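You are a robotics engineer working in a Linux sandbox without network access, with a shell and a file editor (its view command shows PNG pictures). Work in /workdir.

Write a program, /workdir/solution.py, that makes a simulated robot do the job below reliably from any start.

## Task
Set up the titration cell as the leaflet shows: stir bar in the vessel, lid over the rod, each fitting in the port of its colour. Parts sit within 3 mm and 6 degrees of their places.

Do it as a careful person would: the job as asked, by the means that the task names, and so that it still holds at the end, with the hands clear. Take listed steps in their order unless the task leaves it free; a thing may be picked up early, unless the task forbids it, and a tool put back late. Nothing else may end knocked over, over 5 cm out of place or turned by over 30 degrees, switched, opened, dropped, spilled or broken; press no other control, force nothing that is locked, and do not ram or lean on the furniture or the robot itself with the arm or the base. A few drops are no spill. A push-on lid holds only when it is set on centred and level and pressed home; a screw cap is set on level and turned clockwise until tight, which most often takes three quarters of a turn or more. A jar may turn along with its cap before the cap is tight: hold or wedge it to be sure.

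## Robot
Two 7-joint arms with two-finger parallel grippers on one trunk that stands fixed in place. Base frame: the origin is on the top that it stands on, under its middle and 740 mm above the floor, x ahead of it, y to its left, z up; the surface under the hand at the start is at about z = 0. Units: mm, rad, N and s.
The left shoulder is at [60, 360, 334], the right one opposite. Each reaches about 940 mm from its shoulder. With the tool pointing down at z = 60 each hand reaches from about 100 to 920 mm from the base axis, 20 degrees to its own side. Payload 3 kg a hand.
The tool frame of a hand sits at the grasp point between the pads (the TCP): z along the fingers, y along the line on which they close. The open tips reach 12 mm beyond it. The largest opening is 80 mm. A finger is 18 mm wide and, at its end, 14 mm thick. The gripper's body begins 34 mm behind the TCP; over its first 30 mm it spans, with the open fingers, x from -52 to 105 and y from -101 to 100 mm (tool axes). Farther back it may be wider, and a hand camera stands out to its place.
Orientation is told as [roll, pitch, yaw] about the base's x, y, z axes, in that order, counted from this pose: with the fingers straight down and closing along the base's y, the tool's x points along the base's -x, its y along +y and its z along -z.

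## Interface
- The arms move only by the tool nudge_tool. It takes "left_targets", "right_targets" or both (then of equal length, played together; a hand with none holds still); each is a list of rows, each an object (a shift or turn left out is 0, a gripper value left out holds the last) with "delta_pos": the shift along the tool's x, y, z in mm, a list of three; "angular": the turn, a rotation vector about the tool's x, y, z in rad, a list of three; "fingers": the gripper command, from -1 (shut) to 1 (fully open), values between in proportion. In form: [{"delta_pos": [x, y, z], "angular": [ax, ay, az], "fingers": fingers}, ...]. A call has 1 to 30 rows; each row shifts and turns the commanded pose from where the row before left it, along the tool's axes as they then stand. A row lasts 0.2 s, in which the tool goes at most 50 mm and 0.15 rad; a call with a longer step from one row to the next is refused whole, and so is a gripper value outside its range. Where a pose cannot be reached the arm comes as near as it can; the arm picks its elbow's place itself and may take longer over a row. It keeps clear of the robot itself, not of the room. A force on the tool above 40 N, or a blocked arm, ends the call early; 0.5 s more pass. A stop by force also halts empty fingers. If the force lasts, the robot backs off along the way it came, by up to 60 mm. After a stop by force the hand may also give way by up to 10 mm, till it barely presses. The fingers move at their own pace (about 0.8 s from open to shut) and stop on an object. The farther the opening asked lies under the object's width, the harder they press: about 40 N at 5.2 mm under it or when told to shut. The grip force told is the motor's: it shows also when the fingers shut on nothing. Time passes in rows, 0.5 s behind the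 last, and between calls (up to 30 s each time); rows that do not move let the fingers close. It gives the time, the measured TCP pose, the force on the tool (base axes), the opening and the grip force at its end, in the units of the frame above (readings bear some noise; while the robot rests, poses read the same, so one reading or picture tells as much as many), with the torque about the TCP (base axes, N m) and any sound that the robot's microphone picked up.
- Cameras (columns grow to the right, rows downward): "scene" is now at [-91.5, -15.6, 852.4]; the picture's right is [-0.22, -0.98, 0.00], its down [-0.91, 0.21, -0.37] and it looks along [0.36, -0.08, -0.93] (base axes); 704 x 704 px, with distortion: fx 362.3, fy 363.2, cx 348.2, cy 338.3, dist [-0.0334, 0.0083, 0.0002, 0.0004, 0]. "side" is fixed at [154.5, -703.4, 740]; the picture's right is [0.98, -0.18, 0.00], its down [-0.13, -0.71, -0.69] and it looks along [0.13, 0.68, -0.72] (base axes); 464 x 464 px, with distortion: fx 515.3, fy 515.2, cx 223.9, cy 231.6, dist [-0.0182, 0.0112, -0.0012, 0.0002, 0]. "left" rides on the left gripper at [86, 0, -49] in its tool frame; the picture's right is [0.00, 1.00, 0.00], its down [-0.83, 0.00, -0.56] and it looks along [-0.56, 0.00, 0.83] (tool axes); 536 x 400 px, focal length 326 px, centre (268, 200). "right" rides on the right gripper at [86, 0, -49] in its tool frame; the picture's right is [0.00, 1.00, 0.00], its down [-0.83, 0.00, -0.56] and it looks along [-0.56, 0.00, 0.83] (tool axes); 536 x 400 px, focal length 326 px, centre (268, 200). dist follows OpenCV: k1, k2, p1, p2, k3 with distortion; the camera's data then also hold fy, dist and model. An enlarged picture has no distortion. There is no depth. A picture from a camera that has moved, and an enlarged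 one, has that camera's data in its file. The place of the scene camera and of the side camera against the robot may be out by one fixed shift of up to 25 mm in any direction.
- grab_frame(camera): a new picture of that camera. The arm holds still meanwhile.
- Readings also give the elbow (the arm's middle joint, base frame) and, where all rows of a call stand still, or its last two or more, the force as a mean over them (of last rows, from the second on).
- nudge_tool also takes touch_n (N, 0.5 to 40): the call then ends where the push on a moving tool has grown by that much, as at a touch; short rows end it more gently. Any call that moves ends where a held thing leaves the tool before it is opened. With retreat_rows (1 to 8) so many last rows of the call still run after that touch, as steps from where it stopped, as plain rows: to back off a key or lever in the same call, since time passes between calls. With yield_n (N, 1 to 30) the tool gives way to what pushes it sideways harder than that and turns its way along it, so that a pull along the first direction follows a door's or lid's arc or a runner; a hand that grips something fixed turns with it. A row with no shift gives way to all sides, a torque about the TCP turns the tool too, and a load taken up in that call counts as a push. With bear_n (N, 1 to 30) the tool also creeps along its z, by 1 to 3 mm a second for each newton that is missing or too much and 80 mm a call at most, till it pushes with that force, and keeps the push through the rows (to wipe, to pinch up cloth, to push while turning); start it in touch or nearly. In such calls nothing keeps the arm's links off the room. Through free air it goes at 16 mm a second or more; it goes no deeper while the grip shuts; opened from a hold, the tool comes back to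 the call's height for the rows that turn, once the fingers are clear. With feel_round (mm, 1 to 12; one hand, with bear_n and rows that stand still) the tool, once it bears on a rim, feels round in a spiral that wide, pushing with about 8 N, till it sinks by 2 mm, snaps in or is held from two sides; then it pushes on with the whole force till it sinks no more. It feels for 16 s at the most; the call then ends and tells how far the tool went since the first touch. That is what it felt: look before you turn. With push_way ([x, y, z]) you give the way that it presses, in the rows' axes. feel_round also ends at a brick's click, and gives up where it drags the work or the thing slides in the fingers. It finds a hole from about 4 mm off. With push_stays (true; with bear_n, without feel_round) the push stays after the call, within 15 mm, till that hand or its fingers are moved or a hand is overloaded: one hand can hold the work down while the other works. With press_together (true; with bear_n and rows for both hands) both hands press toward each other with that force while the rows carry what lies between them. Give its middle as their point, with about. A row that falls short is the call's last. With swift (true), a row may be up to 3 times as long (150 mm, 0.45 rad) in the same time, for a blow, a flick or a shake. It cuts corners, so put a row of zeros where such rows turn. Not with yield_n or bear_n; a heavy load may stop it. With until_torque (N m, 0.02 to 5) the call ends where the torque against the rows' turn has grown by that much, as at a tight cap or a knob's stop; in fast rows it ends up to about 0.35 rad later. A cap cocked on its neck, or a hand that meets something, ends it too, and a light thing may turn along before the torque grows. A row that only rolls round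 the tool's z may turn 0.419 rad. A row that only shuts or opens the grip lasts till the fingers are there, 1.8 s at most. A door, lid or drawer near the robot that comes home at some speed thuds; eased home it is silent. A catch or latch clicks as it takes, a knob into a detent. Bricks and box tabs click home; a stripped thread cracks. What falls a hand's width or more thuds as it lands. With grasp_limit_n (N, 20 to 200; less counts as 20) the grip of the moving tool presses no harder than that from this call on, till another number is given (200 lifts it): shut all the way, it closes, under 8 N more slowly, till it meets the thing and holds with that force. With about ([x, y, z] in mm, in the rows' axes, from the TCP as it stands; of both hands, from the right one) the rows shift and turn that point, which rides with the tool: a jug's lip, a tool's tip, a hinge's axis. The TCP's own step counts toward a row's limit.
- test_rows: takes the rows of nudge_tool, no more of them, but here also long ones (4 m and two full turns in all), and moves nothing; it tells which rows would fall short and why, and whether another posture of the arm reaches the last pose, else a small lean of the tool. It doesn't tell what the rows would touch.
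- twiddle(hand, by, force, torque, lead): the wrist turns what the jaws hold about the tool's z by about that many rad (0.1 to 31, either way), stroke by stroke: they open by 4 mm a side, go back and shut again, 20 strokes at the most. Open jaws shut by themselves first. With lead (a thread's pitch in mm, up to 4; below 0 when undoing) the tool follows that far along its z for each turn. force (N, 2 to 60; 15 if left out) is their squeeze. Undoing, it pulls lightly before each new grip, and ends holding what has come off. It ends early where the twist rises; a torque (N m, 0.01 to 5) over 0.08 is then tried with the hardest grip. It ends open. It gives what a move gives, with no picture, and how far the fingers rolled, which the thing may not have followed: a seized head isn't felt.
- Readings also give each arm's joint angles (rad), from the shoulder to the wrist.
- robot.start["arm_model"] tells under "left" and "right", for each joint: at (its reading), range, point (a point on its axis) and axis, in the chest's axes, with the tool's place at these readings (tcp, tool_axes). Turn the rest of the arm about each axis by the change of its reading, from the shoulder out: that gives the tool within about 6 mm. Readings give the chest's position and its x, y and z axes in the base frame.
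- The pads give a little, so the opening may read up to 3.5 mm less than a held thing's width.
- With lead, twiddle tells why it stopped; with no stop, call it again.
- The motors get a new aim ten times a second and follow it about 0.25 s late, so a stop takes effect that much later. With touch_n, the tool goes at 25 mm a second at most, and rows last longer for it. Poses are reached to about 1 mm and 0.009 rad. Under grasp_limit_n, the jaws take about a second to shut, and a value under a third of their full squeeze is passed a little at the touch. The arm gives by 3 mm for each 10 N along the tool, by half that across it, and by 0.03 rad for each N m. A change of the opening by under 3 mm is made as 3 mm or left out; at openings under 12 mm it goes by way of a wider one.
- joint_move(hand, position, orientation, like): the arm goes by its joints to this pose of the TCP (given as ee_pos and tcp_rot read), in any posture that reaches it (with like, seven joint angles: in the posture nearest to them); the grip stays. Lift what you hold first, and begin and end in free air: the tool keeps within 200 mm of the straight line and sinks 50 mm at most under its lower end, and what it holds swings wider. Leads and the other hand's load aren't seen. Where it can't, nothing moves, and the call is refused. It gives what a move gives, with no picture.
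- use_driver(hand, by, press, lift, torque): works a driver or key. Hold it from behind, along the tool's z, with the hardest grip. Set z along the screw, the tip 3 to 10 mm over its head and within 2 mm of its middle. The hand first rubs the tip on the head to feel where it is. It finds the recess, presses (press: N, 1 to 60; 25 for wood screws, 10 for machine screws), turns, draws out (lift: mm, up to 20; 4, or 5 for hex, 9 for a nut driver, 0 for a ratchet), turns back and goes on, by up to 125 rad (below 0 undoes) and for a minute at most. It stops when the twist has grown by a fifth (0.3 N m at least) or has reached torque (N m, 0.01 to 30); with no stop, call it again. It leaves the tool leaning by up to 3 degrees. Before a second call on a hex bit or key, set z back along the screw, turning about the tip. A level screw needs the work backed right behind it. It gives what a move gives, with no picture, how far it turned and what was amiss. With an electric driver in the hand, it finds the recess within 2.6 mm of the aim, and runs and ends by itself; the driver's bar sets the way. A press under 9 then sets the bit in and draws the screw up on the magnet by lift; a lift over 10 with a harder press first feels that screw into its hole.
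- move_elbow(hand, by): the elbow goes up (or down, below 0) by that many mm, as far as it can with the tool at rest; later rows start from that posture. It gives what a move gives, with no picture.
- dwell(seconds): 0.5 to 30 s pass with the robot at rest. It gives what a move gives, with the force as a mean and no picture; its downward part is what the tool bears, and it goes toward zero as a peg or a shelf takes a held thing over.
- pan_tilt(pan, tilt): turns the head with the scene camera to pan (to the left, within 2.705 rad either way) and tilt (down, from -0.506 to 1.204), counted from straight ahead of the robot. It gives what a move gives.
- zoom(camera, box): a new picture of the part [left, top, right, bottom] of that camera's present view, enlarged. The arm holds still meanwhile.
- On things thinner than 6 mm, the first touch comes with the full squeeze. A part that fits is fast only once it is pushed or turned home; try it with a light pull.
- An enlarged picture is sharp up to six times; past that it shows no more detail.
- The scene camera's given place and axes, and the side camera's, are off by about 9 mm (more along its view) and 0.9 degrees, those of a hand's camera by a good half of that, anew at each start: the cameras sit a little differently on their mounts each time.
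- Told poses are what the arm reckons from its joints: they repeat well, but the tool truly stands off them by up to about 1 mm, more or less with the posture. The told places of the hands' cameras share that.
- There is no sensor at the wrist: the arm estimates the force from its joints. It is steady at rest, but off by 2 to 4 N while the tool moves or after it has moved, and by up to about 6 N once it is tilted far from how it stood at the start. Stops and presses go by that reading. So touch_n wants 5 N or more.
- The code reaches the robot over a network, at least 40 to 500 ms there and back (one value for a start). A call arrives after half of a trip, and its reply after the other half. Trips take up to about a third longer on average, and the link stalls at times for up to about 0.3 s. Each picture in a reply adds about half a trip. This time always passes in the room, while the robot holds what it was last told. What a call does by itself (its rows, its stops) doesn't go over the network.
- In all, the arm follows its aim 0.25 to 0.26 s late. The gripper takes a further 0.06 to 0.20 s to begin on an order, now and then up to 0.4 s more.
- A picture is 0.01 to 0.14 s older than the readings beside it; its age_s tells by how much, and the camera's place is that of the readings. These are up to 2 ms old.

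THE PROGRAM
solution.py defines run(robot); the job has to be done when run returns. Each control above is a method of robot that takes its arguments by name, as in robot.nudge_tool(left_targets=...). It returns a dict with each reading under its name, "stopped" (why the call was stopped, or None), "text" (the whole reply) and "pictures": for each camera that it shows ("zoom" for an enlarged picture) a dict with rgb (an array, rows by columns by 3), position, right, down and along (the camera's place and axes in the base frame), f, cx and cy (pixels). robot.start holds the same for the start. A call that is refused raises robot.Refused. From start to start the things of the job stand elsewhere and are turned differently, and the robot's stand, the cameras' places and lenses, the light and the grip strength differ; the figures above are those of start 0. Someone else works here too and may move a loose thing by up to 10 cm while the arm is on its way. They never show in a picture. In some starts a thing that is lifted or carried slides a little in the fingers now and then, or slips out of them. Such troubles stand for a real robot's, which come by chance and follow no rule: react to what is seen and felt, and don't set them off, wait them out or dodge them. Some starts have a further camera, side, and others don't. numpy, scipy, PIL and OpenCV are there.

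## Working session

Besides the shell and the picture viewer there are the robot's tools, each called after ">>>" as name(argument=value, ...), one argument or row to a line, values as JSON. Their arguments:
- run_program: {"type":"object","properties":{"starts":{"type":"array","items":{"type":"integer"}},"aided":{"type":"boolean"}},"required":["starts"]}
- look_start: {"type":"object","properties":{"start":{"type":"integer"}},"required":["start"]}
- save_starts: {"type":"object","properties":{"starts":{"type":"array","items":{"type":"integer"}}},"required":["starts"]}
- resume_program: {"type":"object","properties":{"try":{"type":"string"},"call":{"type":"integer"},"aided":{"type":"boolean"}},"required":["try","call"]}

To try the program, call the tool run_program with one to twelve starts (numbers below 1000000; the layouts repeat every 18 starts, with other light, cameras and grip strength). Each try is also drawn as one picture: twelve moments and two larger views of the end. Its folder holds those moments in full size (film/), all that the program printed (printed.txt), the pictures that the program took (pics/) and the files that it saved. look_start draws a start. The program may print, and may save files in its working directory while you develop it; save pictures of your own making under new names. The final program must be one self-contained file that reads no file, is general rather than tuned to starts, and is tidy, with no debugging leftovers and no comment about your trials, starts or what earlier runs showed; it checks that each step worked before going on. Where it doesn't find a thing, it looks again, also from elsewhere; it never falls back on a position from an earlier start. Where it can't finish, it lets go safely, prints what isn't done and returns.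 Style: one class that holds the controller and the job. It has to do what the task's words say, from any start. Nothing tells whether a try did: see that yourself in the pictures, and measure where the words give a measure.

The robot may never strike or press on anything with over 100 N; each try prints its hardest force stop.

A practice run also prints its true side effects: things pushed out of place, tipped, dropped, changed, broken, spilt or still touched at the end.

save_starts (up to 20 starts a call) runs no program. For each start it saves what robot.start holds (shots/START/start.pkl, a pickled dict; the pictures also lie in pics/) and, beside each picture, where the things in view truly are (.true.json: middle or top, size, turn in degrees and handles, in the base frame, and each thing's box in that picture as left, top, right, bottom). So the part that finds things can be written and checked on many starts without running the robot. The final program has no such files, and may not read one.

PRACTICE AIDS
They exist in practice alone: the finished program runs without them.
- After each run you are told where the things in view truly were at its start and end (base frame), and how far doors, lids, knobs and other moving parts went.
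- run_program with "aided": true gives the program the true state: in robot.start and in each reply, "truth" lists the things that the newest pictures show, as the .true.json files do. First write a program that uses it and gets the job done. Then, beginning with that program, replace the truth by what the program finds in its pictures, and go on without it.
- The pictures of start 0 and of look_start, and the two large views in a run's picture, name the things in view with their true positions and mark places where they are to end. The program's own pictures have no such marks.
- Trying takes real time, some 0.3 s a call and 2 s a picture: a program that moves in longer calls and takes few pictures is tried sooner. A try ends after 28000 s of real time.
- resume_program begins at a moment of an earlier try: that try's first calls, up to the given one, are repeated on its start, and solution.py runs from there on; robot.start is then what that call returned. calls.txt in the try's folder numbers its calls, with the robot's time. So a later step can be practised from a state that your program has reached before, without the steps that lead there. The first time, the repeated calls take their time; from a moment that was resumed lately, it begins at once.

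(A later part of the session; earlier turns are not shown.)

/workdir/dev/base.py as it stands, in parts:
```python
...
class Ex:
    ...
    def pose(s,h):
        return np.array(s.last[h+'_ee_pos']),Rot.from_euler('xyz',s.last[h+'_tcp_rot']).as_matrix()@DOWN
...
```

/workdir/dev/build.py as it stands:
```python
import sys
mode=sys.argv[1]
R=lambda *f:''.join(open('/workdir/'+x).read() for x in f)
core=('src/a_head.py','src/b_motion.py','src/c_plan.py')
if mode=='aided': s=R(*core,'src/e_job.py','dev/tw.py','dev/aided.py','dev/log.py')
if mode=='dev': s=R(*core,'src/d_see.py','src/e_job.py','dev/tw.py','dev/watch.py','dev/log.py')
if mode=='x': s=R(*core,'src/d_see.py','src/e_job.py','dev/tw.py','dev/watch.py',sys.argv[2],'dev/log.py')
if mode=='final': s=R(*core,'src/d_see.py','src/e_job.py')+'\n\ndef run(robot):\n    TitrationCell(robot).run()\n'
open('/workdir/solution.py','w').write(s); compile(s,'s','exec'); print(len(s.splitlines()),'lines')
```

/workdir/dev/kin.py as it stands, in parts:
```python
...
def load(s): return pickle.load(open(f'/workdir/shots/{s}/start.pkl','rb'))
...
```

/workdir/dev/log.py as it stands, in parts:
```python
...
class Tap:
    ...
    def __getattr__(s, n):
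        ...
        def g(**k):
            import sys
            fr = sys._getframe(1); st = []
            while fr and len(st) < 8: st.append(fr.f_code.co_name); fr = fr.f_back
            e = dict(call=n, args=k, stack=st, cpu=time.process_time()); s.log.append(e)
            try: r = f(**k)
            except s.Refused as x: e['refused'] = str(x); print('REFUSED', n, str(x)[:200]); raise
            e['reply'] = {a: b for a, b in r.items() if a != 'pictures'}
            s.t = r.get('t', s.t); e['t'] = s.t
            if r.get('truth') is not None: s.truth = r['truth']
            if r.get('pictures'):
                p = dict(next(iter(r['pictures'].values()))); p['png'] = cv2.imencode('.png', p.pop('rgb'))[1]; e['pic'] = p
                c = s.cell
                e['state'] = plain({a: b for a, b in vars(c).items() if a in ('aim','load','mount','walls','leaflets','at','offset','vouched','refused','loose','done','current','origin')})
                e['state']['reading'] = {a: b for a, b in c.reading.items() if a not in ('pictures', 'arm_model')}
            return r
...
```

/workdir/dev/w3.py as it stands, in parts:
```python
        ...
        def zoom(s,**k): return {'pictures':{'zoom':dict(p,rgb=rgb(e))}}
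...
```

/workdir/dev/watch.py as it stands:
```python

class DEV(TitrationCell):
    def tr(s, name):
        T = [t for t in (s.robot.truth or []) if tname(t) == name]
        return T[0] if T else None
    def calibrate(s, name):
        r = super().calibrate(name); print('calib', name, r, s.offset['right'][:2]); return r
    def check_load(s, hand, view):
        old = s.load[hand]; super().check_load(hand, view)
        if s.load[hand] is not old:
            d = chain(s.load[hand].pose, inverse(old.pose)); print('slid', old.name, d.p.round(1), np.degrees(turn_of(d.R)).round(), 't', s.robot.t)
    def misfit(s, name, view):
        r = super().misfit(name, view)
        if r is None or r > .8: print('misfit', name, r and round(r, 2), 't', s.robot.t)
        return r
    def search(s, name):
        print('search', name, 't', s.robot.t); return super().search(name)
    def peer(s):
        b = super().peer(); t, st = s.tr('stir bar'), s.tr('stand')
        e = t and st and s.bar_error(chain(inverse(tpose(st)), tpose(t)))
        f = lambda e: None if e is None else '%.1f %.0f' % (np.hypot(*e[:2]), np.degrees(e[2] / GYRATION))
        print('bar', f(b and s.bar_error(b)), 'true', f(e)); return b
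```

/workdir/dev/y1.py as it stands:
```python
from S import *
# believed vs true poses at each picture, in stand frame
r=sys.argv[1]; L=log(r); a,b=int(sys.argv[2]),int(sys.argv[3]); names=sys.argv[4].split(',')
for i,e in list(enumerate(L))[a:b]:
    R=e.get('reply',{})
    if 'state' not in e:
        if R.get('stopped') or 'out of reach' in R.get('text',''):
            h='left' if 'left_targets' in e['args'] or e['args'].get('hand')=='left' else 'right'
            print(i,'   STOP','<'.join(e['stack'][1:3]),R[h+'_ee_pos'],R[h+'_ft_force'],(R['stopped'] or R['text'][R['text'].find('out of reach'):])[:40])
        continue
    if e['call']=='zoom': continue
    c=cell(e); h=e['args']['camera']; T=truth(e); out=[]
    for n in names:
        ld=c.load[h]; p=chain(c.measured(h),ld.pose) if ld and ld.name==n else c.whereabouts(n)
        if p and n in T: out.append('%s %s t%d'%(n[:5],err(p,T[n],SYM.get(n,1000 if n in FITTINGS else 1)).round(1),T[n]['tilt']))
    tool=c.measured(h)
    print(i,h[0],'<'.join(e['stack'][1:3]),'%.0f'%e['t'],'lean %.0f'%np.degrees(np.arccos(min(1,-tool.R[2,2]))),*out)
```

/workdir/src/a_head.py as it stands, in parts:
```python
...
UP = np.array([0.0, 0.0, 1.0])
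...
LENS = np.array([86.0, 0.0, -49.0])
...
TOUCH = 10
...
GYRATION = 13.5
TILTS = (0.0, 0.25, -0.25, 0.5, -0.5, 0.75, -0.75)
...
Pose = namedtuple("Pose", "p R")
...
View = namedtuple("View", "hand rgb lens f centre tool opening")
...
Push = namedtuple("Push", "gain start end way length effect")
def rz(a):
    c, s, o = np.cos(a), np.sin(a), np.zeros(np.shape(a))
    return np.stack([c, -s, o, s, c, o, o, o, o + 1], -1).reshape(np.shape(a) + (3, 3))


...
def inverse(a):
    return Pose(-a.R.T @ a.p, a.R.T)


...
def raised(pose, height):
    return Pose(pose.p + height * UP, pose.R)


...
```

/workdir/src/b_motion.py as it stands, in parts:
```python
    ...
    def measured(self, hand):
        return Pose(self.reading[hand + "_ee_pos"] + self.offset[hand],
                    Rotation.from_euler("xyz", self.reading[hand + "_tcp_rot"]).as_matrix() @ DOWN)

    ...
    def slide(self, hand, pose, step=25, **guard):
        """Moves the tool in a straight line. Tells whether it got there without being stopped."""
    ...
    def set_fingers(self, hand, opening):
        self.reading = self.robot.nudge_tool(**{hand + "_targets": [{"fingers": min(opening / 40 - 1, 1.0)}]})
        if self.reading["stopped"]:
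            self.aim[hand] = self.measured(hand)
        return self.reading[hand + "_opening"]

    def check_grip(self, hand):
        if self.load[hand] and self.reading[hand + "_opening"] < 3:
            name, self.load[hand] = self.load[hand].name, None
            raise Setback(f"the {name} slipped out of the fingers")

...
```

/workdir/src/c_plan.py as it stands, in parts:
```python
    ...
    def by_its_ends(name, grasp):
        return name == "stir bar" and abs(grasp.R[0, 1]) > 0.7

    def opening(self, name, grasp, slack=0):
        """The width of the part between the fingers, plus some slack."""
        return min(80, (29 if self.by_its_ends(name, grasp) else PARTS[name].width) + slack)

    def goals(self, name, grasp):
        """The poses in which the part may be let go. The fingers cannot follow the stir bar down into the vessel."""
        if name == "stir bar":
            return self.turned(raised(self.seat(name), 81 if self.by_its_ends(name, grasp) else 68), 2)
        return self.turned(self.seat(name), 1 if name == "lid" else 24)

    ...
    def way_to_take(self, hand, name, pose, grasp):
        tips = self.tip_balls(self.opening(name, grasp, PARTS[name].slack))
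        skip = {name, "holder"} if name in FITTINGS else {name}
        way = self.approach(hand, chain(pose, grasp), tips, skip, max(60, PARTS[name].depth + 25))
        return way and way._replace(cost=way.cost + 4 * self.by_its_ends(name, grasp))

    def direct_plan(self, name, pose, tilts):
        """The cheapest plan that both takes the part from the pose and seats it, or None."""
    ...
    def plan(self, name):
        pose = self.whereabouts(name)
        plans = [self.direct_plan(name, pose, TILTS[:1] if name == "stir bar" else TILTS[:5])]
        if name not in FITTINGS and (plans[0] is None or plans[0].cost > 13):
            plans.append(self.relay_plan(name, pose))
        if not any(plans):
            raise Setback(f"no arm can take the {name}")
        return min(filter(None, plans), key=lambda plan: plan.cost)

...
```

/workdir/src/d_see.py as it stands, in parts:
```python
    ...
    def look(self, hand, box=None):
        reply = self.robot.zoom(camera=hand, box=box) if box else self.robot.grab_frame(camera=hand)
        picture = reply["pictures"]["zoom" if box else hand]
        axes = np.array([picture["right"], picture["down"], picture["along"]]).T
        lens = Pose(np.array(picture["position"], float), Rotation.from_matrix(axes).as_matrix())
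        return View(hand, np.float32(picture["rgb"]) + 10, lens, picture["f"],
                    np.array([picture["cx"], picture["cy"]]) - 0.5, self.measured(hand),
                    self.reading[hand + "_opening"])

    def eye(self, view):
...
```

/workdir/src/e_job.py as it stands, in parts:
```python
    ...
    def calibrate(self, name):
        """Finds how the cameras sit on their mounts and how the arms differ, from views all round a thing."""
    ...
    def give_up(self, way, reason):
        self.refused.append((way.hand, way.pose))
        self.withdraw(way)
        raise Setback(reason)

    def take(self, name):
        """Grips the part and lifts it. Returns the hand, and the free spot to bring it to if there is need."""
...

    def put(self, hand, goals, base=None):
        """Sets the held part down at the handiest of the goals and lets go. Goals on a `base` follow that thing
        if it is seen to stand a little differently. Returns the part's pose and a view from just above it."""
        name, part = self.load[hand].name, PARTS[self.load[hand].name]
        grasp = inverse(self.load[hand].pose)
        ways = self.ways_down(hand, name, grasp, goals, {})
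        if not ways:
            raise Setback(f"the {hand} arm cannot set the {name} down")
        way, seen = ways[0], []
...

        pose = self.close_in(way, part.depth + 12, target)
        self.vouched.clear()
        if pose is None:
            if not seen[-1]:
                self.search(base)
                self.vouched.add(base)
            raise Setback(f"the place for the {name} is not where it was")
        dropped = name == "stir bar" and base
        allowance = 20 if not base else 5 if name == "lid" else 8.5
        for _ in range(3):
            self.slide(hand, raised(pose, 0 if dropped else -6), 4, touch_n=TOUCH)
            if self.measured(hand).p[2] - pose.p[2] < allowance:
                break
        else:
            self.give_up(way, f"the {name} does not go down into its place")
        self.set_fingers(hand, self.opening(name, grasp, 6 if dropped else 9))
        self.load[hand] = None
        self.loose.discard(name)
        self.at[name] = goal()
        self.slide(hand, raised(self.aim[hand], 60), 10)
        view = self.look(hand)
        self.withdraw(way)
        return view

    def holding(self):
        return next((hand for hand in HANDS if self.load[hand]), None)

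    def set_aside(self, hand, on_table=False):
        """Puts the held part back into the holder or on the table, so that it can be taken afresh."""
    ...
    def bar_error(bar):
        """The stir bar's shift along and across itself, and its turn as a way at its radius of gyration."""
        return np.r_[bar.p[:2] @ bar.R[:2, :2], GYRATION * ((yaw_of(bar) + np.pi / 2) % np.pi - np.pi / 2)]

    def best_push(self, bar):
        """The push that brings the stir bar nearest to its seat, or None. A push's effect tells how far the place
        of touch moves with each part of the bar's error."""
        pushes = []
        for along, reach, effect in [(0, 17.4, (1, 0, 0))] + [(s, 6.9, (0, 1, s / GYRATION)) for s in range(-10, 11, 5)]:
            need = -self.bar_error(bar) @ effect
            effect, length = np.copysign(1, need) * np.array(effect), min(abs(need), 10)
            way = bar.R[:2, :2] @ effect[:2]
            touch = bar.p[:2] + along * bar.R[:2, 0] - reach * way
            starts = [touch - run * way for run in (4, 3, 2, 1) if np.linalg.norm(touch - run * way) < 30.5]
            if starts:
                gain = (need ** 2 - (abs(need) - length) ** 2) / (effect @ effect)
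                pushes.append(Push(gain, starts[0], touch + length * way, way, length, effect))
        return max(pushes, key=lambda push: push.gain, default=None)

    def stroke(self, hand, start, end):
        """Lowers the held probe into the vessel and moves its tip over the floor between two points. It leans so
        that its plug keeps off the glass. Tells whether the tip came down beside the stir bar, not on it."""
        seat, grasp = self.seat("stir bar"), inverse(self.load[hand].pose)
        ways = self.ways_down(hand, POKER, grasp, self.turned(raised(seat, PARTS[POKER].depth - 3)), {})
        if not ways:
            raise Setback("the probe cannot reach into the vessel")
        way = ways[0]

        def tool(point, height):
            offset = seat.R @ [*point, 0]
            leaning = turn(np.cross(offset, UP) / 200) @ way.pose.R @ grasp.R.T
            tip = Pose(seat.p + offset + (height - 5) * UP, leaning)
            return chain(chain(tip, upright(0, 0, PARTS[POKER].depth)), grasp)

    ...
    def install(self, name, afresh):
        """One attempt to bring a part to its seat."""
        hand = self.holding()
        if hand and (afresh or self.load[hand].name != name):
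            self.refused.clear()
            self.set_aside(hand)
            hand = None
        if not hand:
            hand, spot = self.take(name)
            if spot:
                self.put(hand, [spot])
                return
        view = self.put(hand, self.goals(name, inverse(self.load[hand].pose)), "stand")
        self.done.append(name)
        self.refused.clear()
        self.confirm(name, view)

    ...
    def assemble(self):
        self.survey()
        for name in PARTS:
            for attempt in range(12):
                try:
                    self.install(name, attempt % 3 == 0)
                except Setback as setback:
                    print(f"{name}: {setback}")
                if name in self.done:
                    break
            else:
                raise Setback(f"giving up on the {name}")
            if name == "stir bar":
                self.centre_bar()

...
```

```bash
cd /workdir; python3 - <<'EOF'
def sub(p,a,b):
    s=open(p).read(); assert s.count(a)==1,(p,a,s.count(a)); open(p,'w').write(s.replace(a,b))
sub('src/d_see.py','''        reply = self.robot.zoom(camera=hand, box=box) if box''','''        """A picture by the hand's camera, whose place is reckoned from the tool's so that eye and hand agree."""
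        reply = self.robot.zoom(camera=hand, box=box) if box''')
sub('src/d_see.py','''        lens = Pose(np.array(picture["position"], float), Rotation.from_matrix(axes).as_matrix())
        return View(hand, np.float32(picture["rgb"]) + 10, lens, picture["f"],
                    np.array([picture["cx"], picture["cy"]]) - 0.5, self.measured(hand),
                    self.reading[hand + "_opening"])
''','''        tool = self.measured(hand)
        lens = Pose(tool.p - self.offset[hand] + tool.R @ LENS, Rotation.from_matrix(axes).as_matrix())
        return View(hand, np.float32(picture["rgb"]) + 10, lens, picture["f"],
                    np.array([picture["cx"], picture["cy"]]) - 0.5, tool, self.reading[hand + "_opening"])
''')
sub('src/c_plan.py','''        return way and way._replace(cost=way.cost + 4 * self.by_its_ends(name, grasp))''',
'''        shaky = 7 * self.by_its_ends(name, grasp) + 1.5 * (name == "lid") * grasp.R[0, 1] ** 2
        return way and way._replace(cost=way.cost + shaky)''')
sub('src/c_plan.py','''        plans = [self.direct_plan(name, pose, TILTS[:1] if name == "stir bar" else TILTS[:5])]
''','''        plans = [self.direct_plan(name, pose, TILTS[:{"stir bar": 1, "lid": 3}.get(name, 5)])]
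''')
sub('src/c_plan.py','''        if not any(plans):
''','''        if not any(plans) and name != "stir bar":
            plans.append(self.direct_plan(name, pose, TILTS))
        if not any(plans):
''')
s=open('src/e_job.py').read()
i=s.index('        dropped = name == "stir bar" and base'); j=s.index('        self.set_fingers(hand, self.opening(name, grasp, 6 if')
s=s[:i]+'''        dropped = name == "stir bar" and base
        if dropped:
            down = self.slide(hand, pose, 4, touch_n=TOUCH)
        else:
            down = self.lower(hand, pose, 20 if not base else 5 if name == "lid" else 8.5, base and name != "lid")
        if not down:
            self.give_up(way, f"the {name} does not go down into its place")
'''+s[j:]
s=s.replace('''    def put(self, hand''','''    def lower(self, hand, pose, allowance, seek):
        """Lowers the tool by touch. Tells whether it came within the allowance of the pose. With `seek` it tries
        again a little to each side where the part meets a rim."""
        height = 0
        for shift in [0 * UP] + [1.3 * rz(k * np.pi / 3)[:, 0] for k in (0, 2, 4, 1, 3, 5) if seek]:
            target = Pose(pose.p + shift, pose.R)
            if height:
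                self.slide(hand, raised(self.aim[hand], 5), 5)
                self.slide(hand, raised(target, height + 5), 5)
            for _ in range(3):
                before = self.measured(hand).p[2]
                self.slide(hand, raised(target, -6), 4, touch_n=TOUCH)
                self.check_grip(hand)
                height = self.measured(hand).p[2] - pose.p[2]
                if height < allowance:
                    return True
                if before - self.measured(hand).p[2] < 0.7:
                    break
        return False

    def put(self, hand''')
i=s.index('    def best_push('); j=s.index('    def stroke(')
s=s[:i]+'''    def best_push(self, bar):
        """The push that brings the stir bar nearest to its seat, or None. A push's effect tells how far the place
        of touch moves with each part of the bar's error. Slanting pushes on its ends are short, as the tip slips."""
        pushes = []
        for k in range(16):
            local, slanting = rz(k * np.pi / 8)[:2, 0], k % 4 > 0
            for along in range(-10, 11, 5) if k % 8 == 4 else [-10.5 * np.sign(local[0])]:
                effect, way = np.r_[local, local[1] * along / GYRATION], bar.R[:2, :2] @ local
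                need, touch = -self.bar_error(bar) @ effect, bar.p[:2] + along * bar.R[:2, 0] - 6.9 * way
                if need > 0 and np.linalg.norm(touch) < 31.8:
                    length, start = min(need, 4 if slanting else 10), touch - 4 * way
                    gain = (need ** 2 - (need - length) ** 2) / (effect @ effect) / (1 + slanting)
                    pushes.append(Push(gain, start * min(1, 31 / np.linalg.norm(start)), touch + length * way,
                                       way, length, effect))
        return max(pushes, key=lambda push: push.gain, default=None)

'''+s[j:]
s=s.replace('''        hand = self.holding()
        if hand and (afresh or self.load[hand].name != name):
            self.refused.clear()
            self.set_aside(hand)
            hand = None
        if not hand:
            hand, spot = self.take(name)
            if spot:
                self.put(hand, [spot])
                return
        view = self.put(hand, self.goals(name, inverse(self.load[hand].pose)), "stand")
        self.done.append(name)
        self.refused.clear()
''','''        if self.holding() and (afresh or self.load[self.holding()].name != name):
            self.set_aside(self.holding())
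        if not self.holding():
            hand, spot = self.take(name)
            if spot:
                self.put(hand, [spot])
                return
        hand = self.holding()
        view = self.put(hand, self.goals(name, inverse(self.load[hand].pose)), "stand")
        self.done.append(name)
''')
s=s.replace('''            for attempt in range(12):
                try:
                    self.install(name, attempt % 3 == 0)
''','''            for attempt in range(16):
                if attempt % 4 == 0:
                    self.refused.clear()
                try:
                    self.install(name, attempt % 2 == 0)
''')
open('src/e_job.py','w').write(s)
s=open('dev/watch.py').read()
s+='''    def lower(s, hand, pose, allowance, seek):
        n = len(s.robot.log); r = super().lower(hand, pose, allowance, seek); n = len(s.robot.log) - n
        if n > 1: print('lower', s.load[hand].name, n, r, 'call', len(s.robot.log))
        return r
'''
s=s.replace("r = super().calibrate(name); print('calib', name, r, s.offset['right'][:2]); return r","r = super().calibrate(name)\n        if name != 'stand' or not r or np.abs(s.offset['right']).max() > 1.5: print('calib', name, r, s.offset['right'][:2])\n        return r")
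s=s.replace("'t', s.robot.t","'call', len(s.robot.log)")
open('dev/watch.py','w').write(s)
s=open('dev/log.py').read()
s=s.replace(" print('REFUSED', n, str(x)[:200]);","")
open('dev/log.py','w').write(s)
EOF
python3 dev/build.py dev; cd dev; python3 y1.py 020_start55 66 146 stand,vessel | head -40; python3 y1.py 020_start64 116 132 lid; cat pall.sh; head -30 p1.py
```

```text
1490 lines
67 r close_in<take 157 lean 0 stand [68.4 55.9  0.  -2. ] t0 vesse [ 0.  -1.5  0.  -0.1] t0
69    STOP take<install [203.3, 300.8, 106.7] [-1.2, -0.7, 0.4] out of reach, approached as far as the a
74 r close_in<take 168 lean 14 stand [68.4 55.9  0.  -2. ] t0 vesse [ 0.  -1.2  0.  -0.1] t0
76 r close_in<take 170 lean 14 stand [68.4 55.9  0.  -2. ] t0 vesse [ 0.1 -1.8  0.  -0.1] t0
81 r take<install 178 lean 14 stand [68.4 55.9  0.  -2. ] t0 vesse [-1.5 -1.   0.9 -0. ] t0
84 r close_in<put 184 lean 14 stand [68.4 55.9  0.  -2. ] t0 vesse [-1.1 -0.8  1.3 -0. ] t0
88 l look_at<search 193 lean 14 stand [68.4 55.9  0.  -2. ] t0
92 r close_in<put 203 lean 14 stand [ 0.  -0.1  0.  -0.1] t0 vesse [-3.3 -1.6  1.5  0.1] t0
94 r close_in<put 205 lean 14 stand [ 0.2 -0.   0.  -0.5] t0 vesse [-3.9 -1.2  1.3 -0. ] t0
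96    STOP put<install [321.5, 263.5, 107.0] [-1.3, -0.4, -0.2] stopped in row 7 (right hand): the force
97    STOP put<install [321.9, 263.2, 107.3] [-1.6, -0.8, 0.4] stopped in row 3 (right hand): the force
98    STOP put<install [321.4, 263.5, 106.5] [-2.2, -1.0, 0.8] stopped in row 3 (right hand): the force
102 r close_in<put 239 lean 14 stand [ 0.2 -0.1  0.  -0.3] t0 vesse [0.9 0.2 0.9 0. ] t0
104 r close_in<put 242 lean 14 stand [ 0.2 -0.1  0.  -0.3] t0 vesse [ 1.5  0.1  1.3 -0.1] t0
106    STOP put<set_aside [403.4, 83.5, 72.7] [-0.9, 0.1, 0.9] stopped in row 9 (right hand): the force
109 r put<set_aside 248 lean 14 stand [ 0.2 -0.1  0.  -0.3] t0 vesse [ 0.   0.   0.  -0.2] t0
113 r close_in<take 254 lean 0 stand [ 0.2 -0.1  0.  -0.3] t0 vesse [ 0.   0.   0.  -0.2] t0
115 r close_in<take 256 lean 0 stand [ 0.2 -0.1  0.  -0.3] t0 vesse [-0.4 -0.7  0.  -0.1] t0
120 r take<install 264 lean 0 stand [ 0.2 -0.1  0.  -0.3] t0 vesse [-0.6 -0.5  1.3 -0.1] t0
123 r close_in<put 273 lean 0 stand [ 0.2 -0.1  0.  -0.3] t0 vesse [-2.6 -1.4  0.5 -0.1] t0
125 r close_in<put 275 lean 0 stand [ 0.2 -0.2  0.  -0.4] t0 vesse [-2.  -0.9  0.8 -0.1] t0
127    STOP put<install [323.9, 263.7, 104.4] [-1.0, -1.4, -0.7] stopped in row 7 (right hand): the force
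128    STOP put<install [324.2, 263.9, 104.9] [-0.8, -2.7, 0.7] stopped in row 3 (right hand): the force
129    STOP put<install [323.9, 263.6, 104.2] [-1.2, -2.4, 0.0] stopped in row 3 (right hand): the force
133 r close_in<put 289 lean 0 stand [ 0.3 -0.3  0.  -0.3] t0 vesse [ 0.2 -1.1  1.2 -0.1] t0
135 r close_in<put 291 lean 0 stand [ 0.1 -0.5  0.  -0.1] t0 vesse [-0.  -1.2  0.8  0. ] t0
137    STOP put<install [324.6, 263.2, 94.5] [-1.1, -0.5, 0.9] stopped in row 9 (right hand): the force
140 r put<install 298 lean 0 stand [-0.2 -0.5  0.  -0.3] t0 vesse [-0.2 -1.4  0.  -0.1] t0
119 r close_in<take 250 lean 14 lid [-0.9  0.1  0.  -0.3] t0
121 r close_in<take 252 lean 14 lid [ 0.3  0.2  0.  -0.1] t0
123    STOP take<install [197.3, 334.2, 96.2] [0.3, -0.1, -2.6] out of reach, approached as far as the a
128 r close_in<take 262 lean 29 lid [-0.4  0.5  0.   0. ] t0
130 r close_in<take 265 lean 29 lid [-0.4  0.5  0.   0. ] t0
cd /workdir; (python3 dev/p1.py 'range(0,9)' > /tmp/p1a.txt 2>&1 &  python3 dev/p1.py 'range(9,18)' > /tmp/p1b.txt 2>&1; wait); cat /tmp/p1a.txt /tmp/p1b.txt | awk '/start/{printf "\n%s:",$2; next} /FAIL|Error|no free|RELAY|tilt 0.[3-9]|take ([7-9]|[0-9][0-9])|put ([7-9]|[0-9][0-9])/{gsub(/ +/," "); gsub(/legs . ./,""); printf "%s;",$0}'
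import sys,time; sys.path.insert(0,'/workdir/dev')
import kin
exec(''.join(open('/workdir/'+f).read() for f in('src/a_head.py','src/b_motion.py','src/c_plan.py','dev/tw.py')))
np.set_printoptions(precision=2,suppress=True,linewidth=200)
class Rb: pass
for s in eval(sys.argv[1]):
    r=Rb(); r.start=dict(kin.load(s)); T={**kin.truth(s+18),**kin.truth(s)}; c=TitrationCell(r); c.is_bare=lambda s:True
    c.walls,c.leaflets=room_of(s)
    for t in T.values():
        if tname(t) in('stand','vessel','stir bar','lid','holder'): c.at[tname(t)]=tpose(t)
    if 'holder' not in c.at:
        for t in T.values():
            if tname(t) in FITTINGS: c.at['holder']=chain(tpose(t),upright(-PARTS[tname(t)].slot,0,-tpose(t).p[2]))
    print('start',s,c.walls,'stand',c.at['stand'].p[:2])
    def go(h,q):
        try: n=len(c.route(h,q,24) or c.route(h,q,10))
        except TypeError:
            a=c.joints(h); print(a,q,c.tool_at(h,a).p,c.tool_at(h,q).p,c.load[h] and c.load[h].name,np.array(c.gaps(h,np.array([a,q]),c.tip_balls(c.reading[h+'_opening'],c.load[h])))); raise Setback('no free way')
        c.reading[h+'_joint angles']=q; return n-1
    try: print('  park',go('left',PARKED),go('right',PARKED))
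    except Setback as e: print('  ',e)
    for n in PARTS:
        t0=time.time()
        if c.whereabouts(n) is None: print('  FAIL no truth',n); c.done.append(n); c.at[n]=c.seat(n); continue
        try:
          for k in range(2):
            _,way,g,spot=c.plan(n); h=way.hand; o=HANDS[h=='left']; k0=go(o,PARKED); k1=go(h,way.above); c.load[h]=Load(n,inverse(g)); c.reading[h+'_opening']=PARTS[n].width
            d=c.ways_down(h,n,g,[spot] if spot else c.goals(n,g),{})[0]
            k2=go(h,d.above); c.load[h]=None
            print('  %-9.9s %s tilt %.2f take %.1f put %.1f legs %d %d %s %.1fs'%(n,h[0],np.arccos(-g.R[2,2]),way.cost,d.cost,k1,k2,'RELAY %s'%spot.p if spot else 'ends'*bool(c.by_its_ends(n,g)),time.time()-t0))
```

>>> run_program(
  starts=[58,61,62,64,66,67,68,69,70,71],
  aided=true,
)

```text
start 58: the program ran to its end; ended at 455 s after 270 calls; force stops 0; side effects: none; picture: runs/021_start58/film.png
truly, at the start (base frame, mm): cell stand middle [408.0, 224.0, 70.0], turned 58.0 degrees; titration vessel middle [166.0, 515.0, 43.0], turned 152.0 degrees; cell lid middle [324.0, 493.0, 19.0], turned -138.0 degrees; electrode sleeve middle [236.0, 327.0, 98.0], turned -91.0 degrees; glass electrode middle [232.0, 167.0, 79.0], turned -91.0 degrees; dosing tip middle [234.0, 247.0, 81.0], turned -91.0 degrees; temperature probe middle [233.0, 207.0, 83.0], turned -91.0 degrees; drying tube middle [232.0, 127.0, 117.0], turned -91.0 degrees; port stopper middle [235.0, 287.0, 107.0], turned -91.0 degrees; leaflet middle [619.0, 394.0, 133.0], turned -91.0 degrees; keeper disc middle [418.0, -125.0, 12.0], turned -90.0 degrees
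truly, at the end (base frame, mm): cell stand middle [408.0, 224.0, 70.0], turned 58.0 degrees; titration vessel middle [419.0, 217.0, 67.0], turned 77.0 degrees; long stir bar middle [420.0, 218.0, 33.0], turned 58.0 degrees; cell lid middle [405.0, 224.0, 121.0], turned 57.0 degrees; electrode sleeve middle [397.0, 229.0, 121.0], turned -61.0 degrees; glass electrode middle [397.0, 229.0, 114.0], turned 102.0 degrees; dosing tip middle [399.0, 200.0, 105.0], turned -170.0 degrees; temperature probe middle [424.0, 240.0, 107.0], turned -48.0 degrees; drying tube middle [427.0, 193.0, 140.0], turned 27.0 degrees; port stopper middle [443.0, 217.0, 131.0], turned 117.0 degrees
bar 1.8 2 true 1.5 0
The cell is set up.
t 454.8 calls 270 pics 76 cpu 71

start 61: the program ran to its end; ended at 417 s after 250 calls; force stops 0; side effects: none; picture: runs/021_start61/film.png
truly, at the start (base frame, mm): cell stand middle [308.0, 72.0, 70.0], turned -6.0 degrees; titration vessel middle [29.0, 112.0, 43.0], turned -49.0 degrees; long stir bar middle [463.0, 237.0, 5.0], turned -81.0 degrees; cell lid middle [310.0, 272.0, 19.0], turned 44.0 degrees; electrode sleeve middle [302.0, -100.0, 98.0], turned -67.0 degrees; glass electrode middle [364.0, -247.0, 79.0], turned -67.0 degrees; dosing tip middle [333.0, -174.0, 81.0], turned -67.0 degrees; temperature probe middle [348.0, -211.0, 83.0], turned -67.0 degrees; drying tube middle [379.0, -284.0, 117.0], turned -67.0 degrees; port stopper middle [317.0, -137.0, 107.0], turned -67.0 degrees; leaflet middle [565.0, -38.0, 133.0], turned -92.0 degrees; fitting holder middle [340.0, -192.0, 49.0], turned -67.0 degrees; keeper disc middle [368.0, -475.0, 12.0], turned -90.0 degrees
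truly, at the end (base frame, mm): cell stand middle [308.0, 72.0, 70.0], turned -6.0 degrees; titration vessel middle [308.0, 59.0, 67.0], turned -115.0 degrees; long stir bar middle [307.0, 59.0, 33.0], turned 174.0 degrees; cell lid middle [309.0, 74.0, 121.0], turned -5.0 degrees; electrode sleeve middle [309.0, 83.0, 121.0], turned 55.0 degrees; glass electrode middle [309.0, 83.0, 114.0], turned -21.0 degrees; dosing tip middle [284.0, 69.0, 105.0], turned -125.0 degrees; temperature probe middle [332.0, 64.0, 107.0], turned -81.0 degrees; drying tube middle [291.0, 40.0, 140.0], turned -35.0 degrees; port stopper middle [320.0, 38.0, 131.0], turned -81.0 degrees
bar 0.4 -1 true 0.6 0
The cell is set up.
t 417.2 calls 250 pics 76 cpu 65

start 62: the program ran to its end; ended at 472 s after 284 calls; force stops 0; side effects: none; picture: runs/021_start62/film.png
truly, at the start (base frame, mm): cell stand middle [380.0, 46.0, 70.0], turned -98.0 degrees; titration vessel middle [150.0, 65.0, 43.0], turned 38.0 degrees; long stir bar middle [194.0, 282.0, 5.0], turned 6.0 degrees; cell lid middle [343.0, 212.0, 19.0], turned 140.0 degrees; electrode sleeve middle [233.0, -62.0, 98.0], turned -120.0 degrees; glass electrode middle [154.0, -202.0, 79.0], turned -120.0 degrees; dosing tip middle [193.0, -132.0, 81.0], turned -120.0 degrees; temperature probe middle [174.0, -167.0, 83.0], turned -120.0 degrees; drying tube middle [134.0, -236.0, 117.0], turned -120.0 degrees; port stopper middle [213.0, -97.0, 107.0], turned -120.0 degrees; leaflet middle [593.0, 116.0, 133.0], turned -84.0 degrees; keeper disc middle [418.0, -425.0, 12.0], turned -90.0 degrees; leaflet middle [622.0, -590.0, 133.0], turned -90.0 degrees; slotted carrier middle [273.0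, -425.0, 18.0], turned -90.0 degrees; fitting holder middle [184.0, -149.0, 49.0], turned -120.0 degrees
truly, at the end (base frame, mm): cell stand middle [380.0, 46.0, 70.0], turned -98.0 degrees; titration vessel middle [368.0, 47.0, 67.0], turned 31.0 degrees; long stir bar middle [368.0, 47.0, 33.0], turned 83.0 degrees; cell lid middle [383.0, 44.0, 121.0], turned -97.0 degrees; electrode sleeve middle [392.0, 44.0, 121.0], turned -24.0 degrees; glass electrode middle [392.0, 44.0, 114.0], turned -112.0 degrees; dosing tip middle [378.0, 69.0, 105.0], turned 37.0 degrees; temperature probe middle [372.0, 22.0, 107.0], turned 160.0 degrees; drying tube middle [350.0, 64.0, 140.0], turned 53.0 degrees; port stopper middle [346.0, 34.0, 131.0], turned 22.0 degrees
bar 0.4 2 true 0.8 0
The cell is set up.
t 472.1 calls 284 pics 82 cpu 78

start 64: the program ran to its end; ended at 526 s after 292 calls; force stops 0; side effects: none; picture: runs/021_start64/film.png
truly, at the start (base frame, mm): cell stand middle [224.0, 149.0, 70.0], turned 151.0 degrees; titration vessel middle [441.0, 148.0, 43.0], turned 111.0 degrees; long stir bar middle [371.0, 424.0, 5.0], turned 172.0 degrees; cell lid middle [205.0, 343.0, 19.0], turned -46.0 degrees; electrode sleeve middle [131.0, -46.0, 98.0], turned -57.0 degrees; glass electrode middle [218.0, -180.0, 79.0], turned -57.0 degrees; dosing tip middle [175.0, -113.0, 81.0], turned -57.0 degrees; temperature probe middle [196.0, -147.0, 83.0], turned -57.0 degrees; drying tube middle [240.0, -214.0, 117.0], turned -57.0 degrees; port stopper middle [153.0, -80.0, 107.0], turned -57.0 degrees; leaflet middle [620.0, 94.0, 133.0], turned -90.0 degrees
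truly, at the end (base frame, mm): cell stand middle [224.0, 149.0, 70.0], turned 151.0 degrees; titration vessel middle [230.0, 161.0, 67.0], turned -38.0 degrees; long stir bar middle [231.0, 161.0, 33.0], turned 151.0 degrees; cell lid middle [223.0, 147.0, 121.0], turned 151.0 degrees; electrode sleeve middle [218.0, 138.0, 121.0], turned -133.0 degrees; glass electrode middle [218.0, 139.0, 114.0], turned -45.0 degrees; dosing tip middle [246.0, 142.0, 105.0], turned -174.0 degrees; temperature probe middle [205.0, 165.0, 107.0], turned -118.0 degrees; drying tube middle [252.0, 171.0, 140.0], turned 121.0 degrees; port stopper middle [227.0, 185.0, 131.0], turned -123.0 degrees
calib stand False [0. 0.]
calib holder True [-0.18  0.25]
bar 0.8 0 true 1.1 0
lid: the fingers cannot come down beside the lid
The cell is set up.
t 525.6 calls 292 pics 90 cpu 79

start 66: the program ran to its end; ended at 666 s after 355 calls; force stops 0; side effects: none; picture: runs/021_start66/film.png
truly, at the start (base frame, mm): cell stand middle [409.0, -4.0, 70.0], turned -137.0 degrees; titration vessel middle [257.0, 170.0, 43.0], turned -135.0 degrees; long stir bar middle [461.0, 277.0, 5.0], turned -33.0 degrees; cell lid middle [415.0, 381.0, 19.0], turned -114.0 degrees; electrode sleeve middle [141.0, 36.0, 98.0], turned -84.0 degrees; glass electrode middle [158.0, -124.0, 79.0], turned -84.0 degrees; dosing tip middle [149.0, -44.0, 81.0], turned -84.0 degrees; temperature probe middle [154.0, -84.0, 83.0], turned -84.0 degrees; drying tube middle [162.0, -163.0, 117.0], turned -84.0 degrees; port stopper middle [145.0, -4.0, 107.0], turned -84.0 degrees; leaflet middle [622.0, -490.0, 133.0], turned -90.0 degrees; leaflet middle [615.0, 149.0, 133.0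], turned -90.0 degrees; keeper disc middle [418.0, -325.0, 12.0], turned -90.0 degrees; slotted carrier middle [273.0, -325.0, 18.0], turned -90.0 degrees
truly, at the end (base frame, mm): cell stand middle [409.0, -4.0, 70.0], turned -137.0 degrees; titration vessel middle [401.0, 5.0, 67.0], turned -140.0 degrees; long stir bar middle [401.0, 4.0, 33.0], turned -137.0 degrees; cell lid middle [411.0, -7.0, 121.0], turned -136.0 degrees; electrode sleeve middle [418.0, -14.0, 121.0], turned -1.0 degrees; glass electrode middle [418.0, -14.0, 114.0], turned -32.0 degrees; dosing tip middle [423.0, 15.0, 105.0], turned 82.0 degrees; temperature probe middle [388.0, -18.0, 107.0], turned 134.0 degrees; drying tube middle [397.0, 29.0, 140.0], turned 28.0 degrees; port stopper middle [376.0, 9.0, 131.0], turned -17.0 degrees
bar 0.9 2 true 0.5 0
lid: the lid slipped out of the fingers
lower lid 2 False call 154
lid: the lid does not go down into its place
lower lid 3 False call 185
lid: the lid does not go down into its place
lid: the left arm cannot set the lid down
The cell is set up.
t 666.3 calls 355 pics 100 cpu 111

start 67: the program ran to its end; ended at 382 s after 241 calls; force stops 0; side effects: none; picture: runs/021_start67/film.png
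truly, at the start (base frame, mm): cell stand middle [416.0, -11.0, 70.0], turned 0.0 degrees; titration vessel middle [246.0, 65.0, 43.0], turned 122.0 degrees; long stir bar middle [344.0, 93.0, 5.0], turned -120.0 degrees; cell lid middle [388.0, 357.0, 19.0], turned -48.0 degrees; electrode sleeve middle [218.0, -100.0, 98.0], turned -97.0 degrees; glass electrode middle [200.0, -259.0, 79.0], turned -97.0 degrees; dosing tip middle [209.0, -179.0, 81.0], turned -97.0 degrees; temperature probe middle [204.0, -219.0, 83.0], turned -97.0 degrees; drying tube middle [195.0, -298.0, 117.0], turned -97.0 degrees; port stopper middle [214.0, -139.0, 107.0], turned -97.0 degrees; leaflet middle [603.0, 83.0, 133.0], turned -89.0 degrees; keeper disc middle [418.0, -475.0, 12.0], turned -90.0 degrees; leaflet middle [622.0, -640.0, 133.0], turned -90.0 degrees; slotted carrier middle [273.0, -475.0, 18.0], turned -90.0 degrees
truly, at the end (base frame, mm): cell stand middle [416.0, -11.0, 70.0], turned 0.0 degrees; titration vessel middle [417.0, -24.0, 67.0], turned -101.0 degrees; long stir bar middle [417.0, -22.0, 33.0], turned 0.0 degrees; cell lid middle [416.0, -8.0, 121.0], turned 1.0 degrees; electrode sleeve middle [416.0, 2.0, 121.0], turned -90.0 degrees; glass electrode middle [416.0, 2.0, 114.0], turned 56.0 degrees; dosing tip middle [393.0, -16.0, 105.0], turned -134.0 degrees; temperature probe middle [440.0, -14.0, 107.0], turned -75.0 degrees; drying tube middle [403.0, -43.0, 140.0], turned 3.0 degrees; port stopper middle [432.0, -43.0, 131.0], turned -59.0 degrees
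bar 1.6 -1 true 1.5 0
The cell is set up.
t 382.3 calls 241 pics 76 cpu 66

start 68: the program ran to its end; ended at 511 s after 293 calls; force stops 0; side effects: none; picture: runs/021_start68/film.png
truly, at the start (base frame, mm): cell stand middle [174.0, 198.0, 70.0], turned -130.0 degrees; titration vessel middle [317.0, 423.0, 43.0], turned -172.0 degrees; long stir bar middle [468.0, 370.0, 5.0], turned 71.0 degrees; cell lid middle [352.0, 293.0, 19.0], turned -95.0 degrees; electrode sleeve middle [275.0, 16.0, 98.0], turned -75.0 degrees; glass electrode middle [316.0, -138.0, 79.0], turned -75.0 degrees; dosing tip middle [296.0, -61.0, 81.0], turned -75.0 degrees; temperature probe middle [306.0, -100.0, 83.0], turned -75.0 degrees; drying tube middle [327.0, -177.0, 117.0], turned -75.0 degrees; port stopper middle [286.0, -22.0, 107.0], turned -75.0 degrees; leaflet middle [622.0, 150.0, 133.0], turned -90.0 degrees; fitting holder middle [301.0, -80.0, 49.0], turned -75.0 degrees; keeper disc middle [418.0, -325.0, 12.0], turned -90.0 degrees
truly, at the end (base frame, mm): cell stand middle [174.0, 198.0, 70.0], turned -130.0 degrees; titration vessel middle [165.0, 206.0, 67.0], turned -124.0 degrees; long stir bar middle [164.0, 206.0, 33.0], turned -131.0 degrees; cell lid middle [176.0, 196.0, 121.0], turned -131.0 degrees; electrode sleeve middle [183.0, 190.0, 121.0], turned -25.0 degrees; glass electrode middle [183.0, 190.0, 114.0], turned -161.0 degrees; dosing tip middle [186.0, 219.0, 105.0], turned 19.0 degrees; temperature probe middle [155.0, 183.0, 107.0], turned -86.0 degrees; drying tube middle [159.0, 230.0, 140.0], turned -11.0 degrees; port stopper middle [140.0, 208.0, 131.0], turned -177.0 degrees
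calib stand False [0. 0.]
calib holder True [-1.22 -0.57]
stir bar: the grip on the stir bar failed
stir bar: the stir bar is not where it was
bar 1.1 0 true 0.4 -1
The cell is set up.
t 511.0 calls 293 pics 85 cpu 79

start 69: the program ran to its end; ended at 407 s after 266 calls; force stops 0; side effects: none; picture: runs/021_start69/film.png
truly, at the start (base frame, mm): cell stand middle [414.0, 196.0, 70.0], turned -54.0 degrees; titration vessel middle [209.0, 253.0, 43.0], turned 2.0 degrees; long stir bar middle [466.0, 422.0, 5.0], turned -20.0 degrees; cell lid middle [133.0, 490.0, 19.0], turned 119.0 degrees; electrode sleeve middle [224.0, 116.0, 98.0], turned -84.0 degrees; glass electrode middle [239.0, -43.0, 79.0], turned -84.0 degrees; dosing tip middle [232.0, 36.0, 81.0], turned -84.0 degrees; temperature probe middle [235.0, -3.0, 83.0], turned -85.0 degrees; drying tube middle [243.0, -83.0, 117.0], turned -84.0 degrees; port stopper middle [228.0, 76.0, 107.0], turned -84.0 degrees; leaflet middle [622.0, 250.0, 133.0], turned -90.0 degrees; keeper disc middle [418.0, -225.0, 12.0], turned -90.0 degrees
truly, at the end (base frame, mm): cell stand middle [414.0, 196.0, 70.0], turned -54.0 degrees; titration vessel middle [404.0, 189.0, 67.0], turned -132.0 degrees; long stir bar middle [404.0, 188.0, 33.0], turned -53.0 degrees; cell lid middle [416.0, 197.0, 121.0], turned -53.0 degrees; electrode sleeve middle [424.0, 203.0, 121.0], turned 52.0 degrees; glass electrode middle [424.0, 203.0, 114.0], turned -22.0 degrees; dosing tip middle [396.0, 212.0, 105.0], turned 7.0 degrees; temperature probe middle [424.0, 174.0, 107.0], turned 67.0 degrees; drying tube middle [378.0, 188.0, 140.0], turned -83.0 degrees; port stopper middle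 [396.0, 165.0, 131.0], turned -97.0 degrees
bar 0.4 -0 true 1.0 1
The cell is set up.
t 407.2 calls 266 pics 76 cpu 72

start 70: the program ran to its end; ended at 482 s after 292 calls; force stops 0; side effects: none; picture: runs/021_start70/film.png
truly, at the start (base frame, mm): cell stand middle [268.0, 165.0, 70.0], turned -173.0 degrees; titration vessel middle [121.0, -131.0, 43.0], turned -135.0 degrees; long stir bar middle [90.0, 192.0, 5.0], turned 55.0 degrees; cell lid middle [248.0, 411.0, 19.0], turned -93.0 degrees; electrode sleeve middle [235.0, -38.0, 98.0], turned -71.0 degrees; glass electrode middle [288.0, -189.0, 79.0], turned -71.0 degrees; dosing tip middle [261.0, -114.0, 81.0], turned -71.0 degrees; temperature probe middle [274.0, -151.0, 83.0], turned -71.0 degrees; drying tube middle [301.0, -227.0, 117.0], turned -71.0 degrees; port stopper middle [248.0, -76.0, 107.0], turned -71.0 degrees; leaflet middle [518.0, -104.0, 133.0], turned -96.0 degrees; fitting holder middle [268.0, -133.0, 49.0], turned -71.0 degrees
truly, at the end (base frame, mm): cell stand middle [268.0, 165.0, 70.0], turned -173.0 degrees; titration vessel middle [266.0, 177.0, 67.0], turned -98.0 degrees; long stir bar middle [266.0, 178.0, 33.0], turned -173.0 degrees; cell lid middle [268.0, 162.0, 121.0], turned -173.0 degrees; electrode sleeve middle [270.0, 152.0, 121.0], turned -64.0 degrees; glass electrode middle [270.0, 153.0, 114.0], turned 18.0 degrees; dosing tip middle [290.0, 172.0, 105.0], turned -128.0 degrees; temperature probe middle [243.0, 166.0, 107.0], turned -68.0 degrees; drying tube middle [278.0, 199.0, 140.0], turned -37.0 degrees; port stopper middle [249.0, 195.0, 131.0], turned -53.0 degrees
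bar 1.1 -1 true 0.8 0
electrode: the electrode slipped out of the fingers
The cell is set up.
t 481.5 calls 292 pics 84 cpu 81

start 71: the program ran to its end; ended at 616 s after 397 calls; force stops 0; side effects: none; picture: runs/021_start71/film.png
truly, at the start (base frame, mm): cell stand middle [190.0, 75.0, 70.0], turned 61.0 degrees; titration vessel middle [107.0, 225.0, 43.0], turned 105.0 degrees; long stir bar middle [213.0, 266.0, 5.0], turned 70.0 degrees; cell lid middle [374.0, 142.0, 19.0], turned 154.0 degrees; electrode sleeve middle [346.0, -23.0, 98.0], turned -68.0 degrees; glass electrode middle [405.0, -172.0, 79.0], turned -68.0 degrees; dosing tip middle [375.0, -97.0, 81.0], turned -68.0 degrees; temperature probe middle [390.0, -135.0, 83.0], turned -68.0 degrees; drying tube middle [419.0, -209.0, 117.0], turned -68.0 degrees; port stopper middle [361.0, -60.0, 107.0], turned -68.0 degrees; leaflet middle [622.0, -590.0, 133.0], turned -90.0 degrees; keeper disc middle [418.0, -425.0, 12.0], turned -90.0 degrees; leaflet middle [596.0, 51.0, 133.0], turned -88.0 degrees; fitting holder middle [383.0, -116.0, 49.0], turned -68.0 degrees
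truly, at the end (base frame, mm): cell stand middle [190.0, 75.0, 70.0], turned 61.0 degrees; titration vessel middle [201.0, 69.0, 67.0], turned 165.0 degrees; long stir bar middle [202.0, 69.0, 33.0], turned -120.0 degrees; cell lid middle [188.0, 76.0, 121.0], turned 61.0 degrees; electrode sleeve middle [180.0, 81.0, 121.0], turned -74.0 degrees; glass electrode middle [118.0, 27.0, 25.0], turned -137.0 degrees; dosing tip middle [184.0, 52.0, 105.0], turned 101.0 degrees; temperature probe middle [207.0, 94.0, 107.0], turned 149.0 degrees; drying tube middle [212.0, 47.0, 140.0], turned -149.0 degrees; port stopper middle [227.0, 72.0, 131.0], turned 1.0 degrees
stir bar: the grip on the stir bar failed
stir bar: the stir bar is not where it was
stir bar: the stir bar slipped out of the fingers
bar 14.0 0 true 14.0 0
bar 4.1 1 true 3.7 -1
bar 0.6 -1 true 1.1 -1
slid electrode [ 0.   0.  13.4] [0. 0. 0.] call 342
slid electrode [0.  0.  9.4] [0. 0. 0.] call 345
lower electrode 12 True call 360
misfit electrode None call 364
misfit electrode None call 366
misfit electrode None call 368
search electrode call 368
The electrode was put in its place, but is not seen there.
The cell is set up.
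t 616.0 calls 397 pics 110 cpu 89
```

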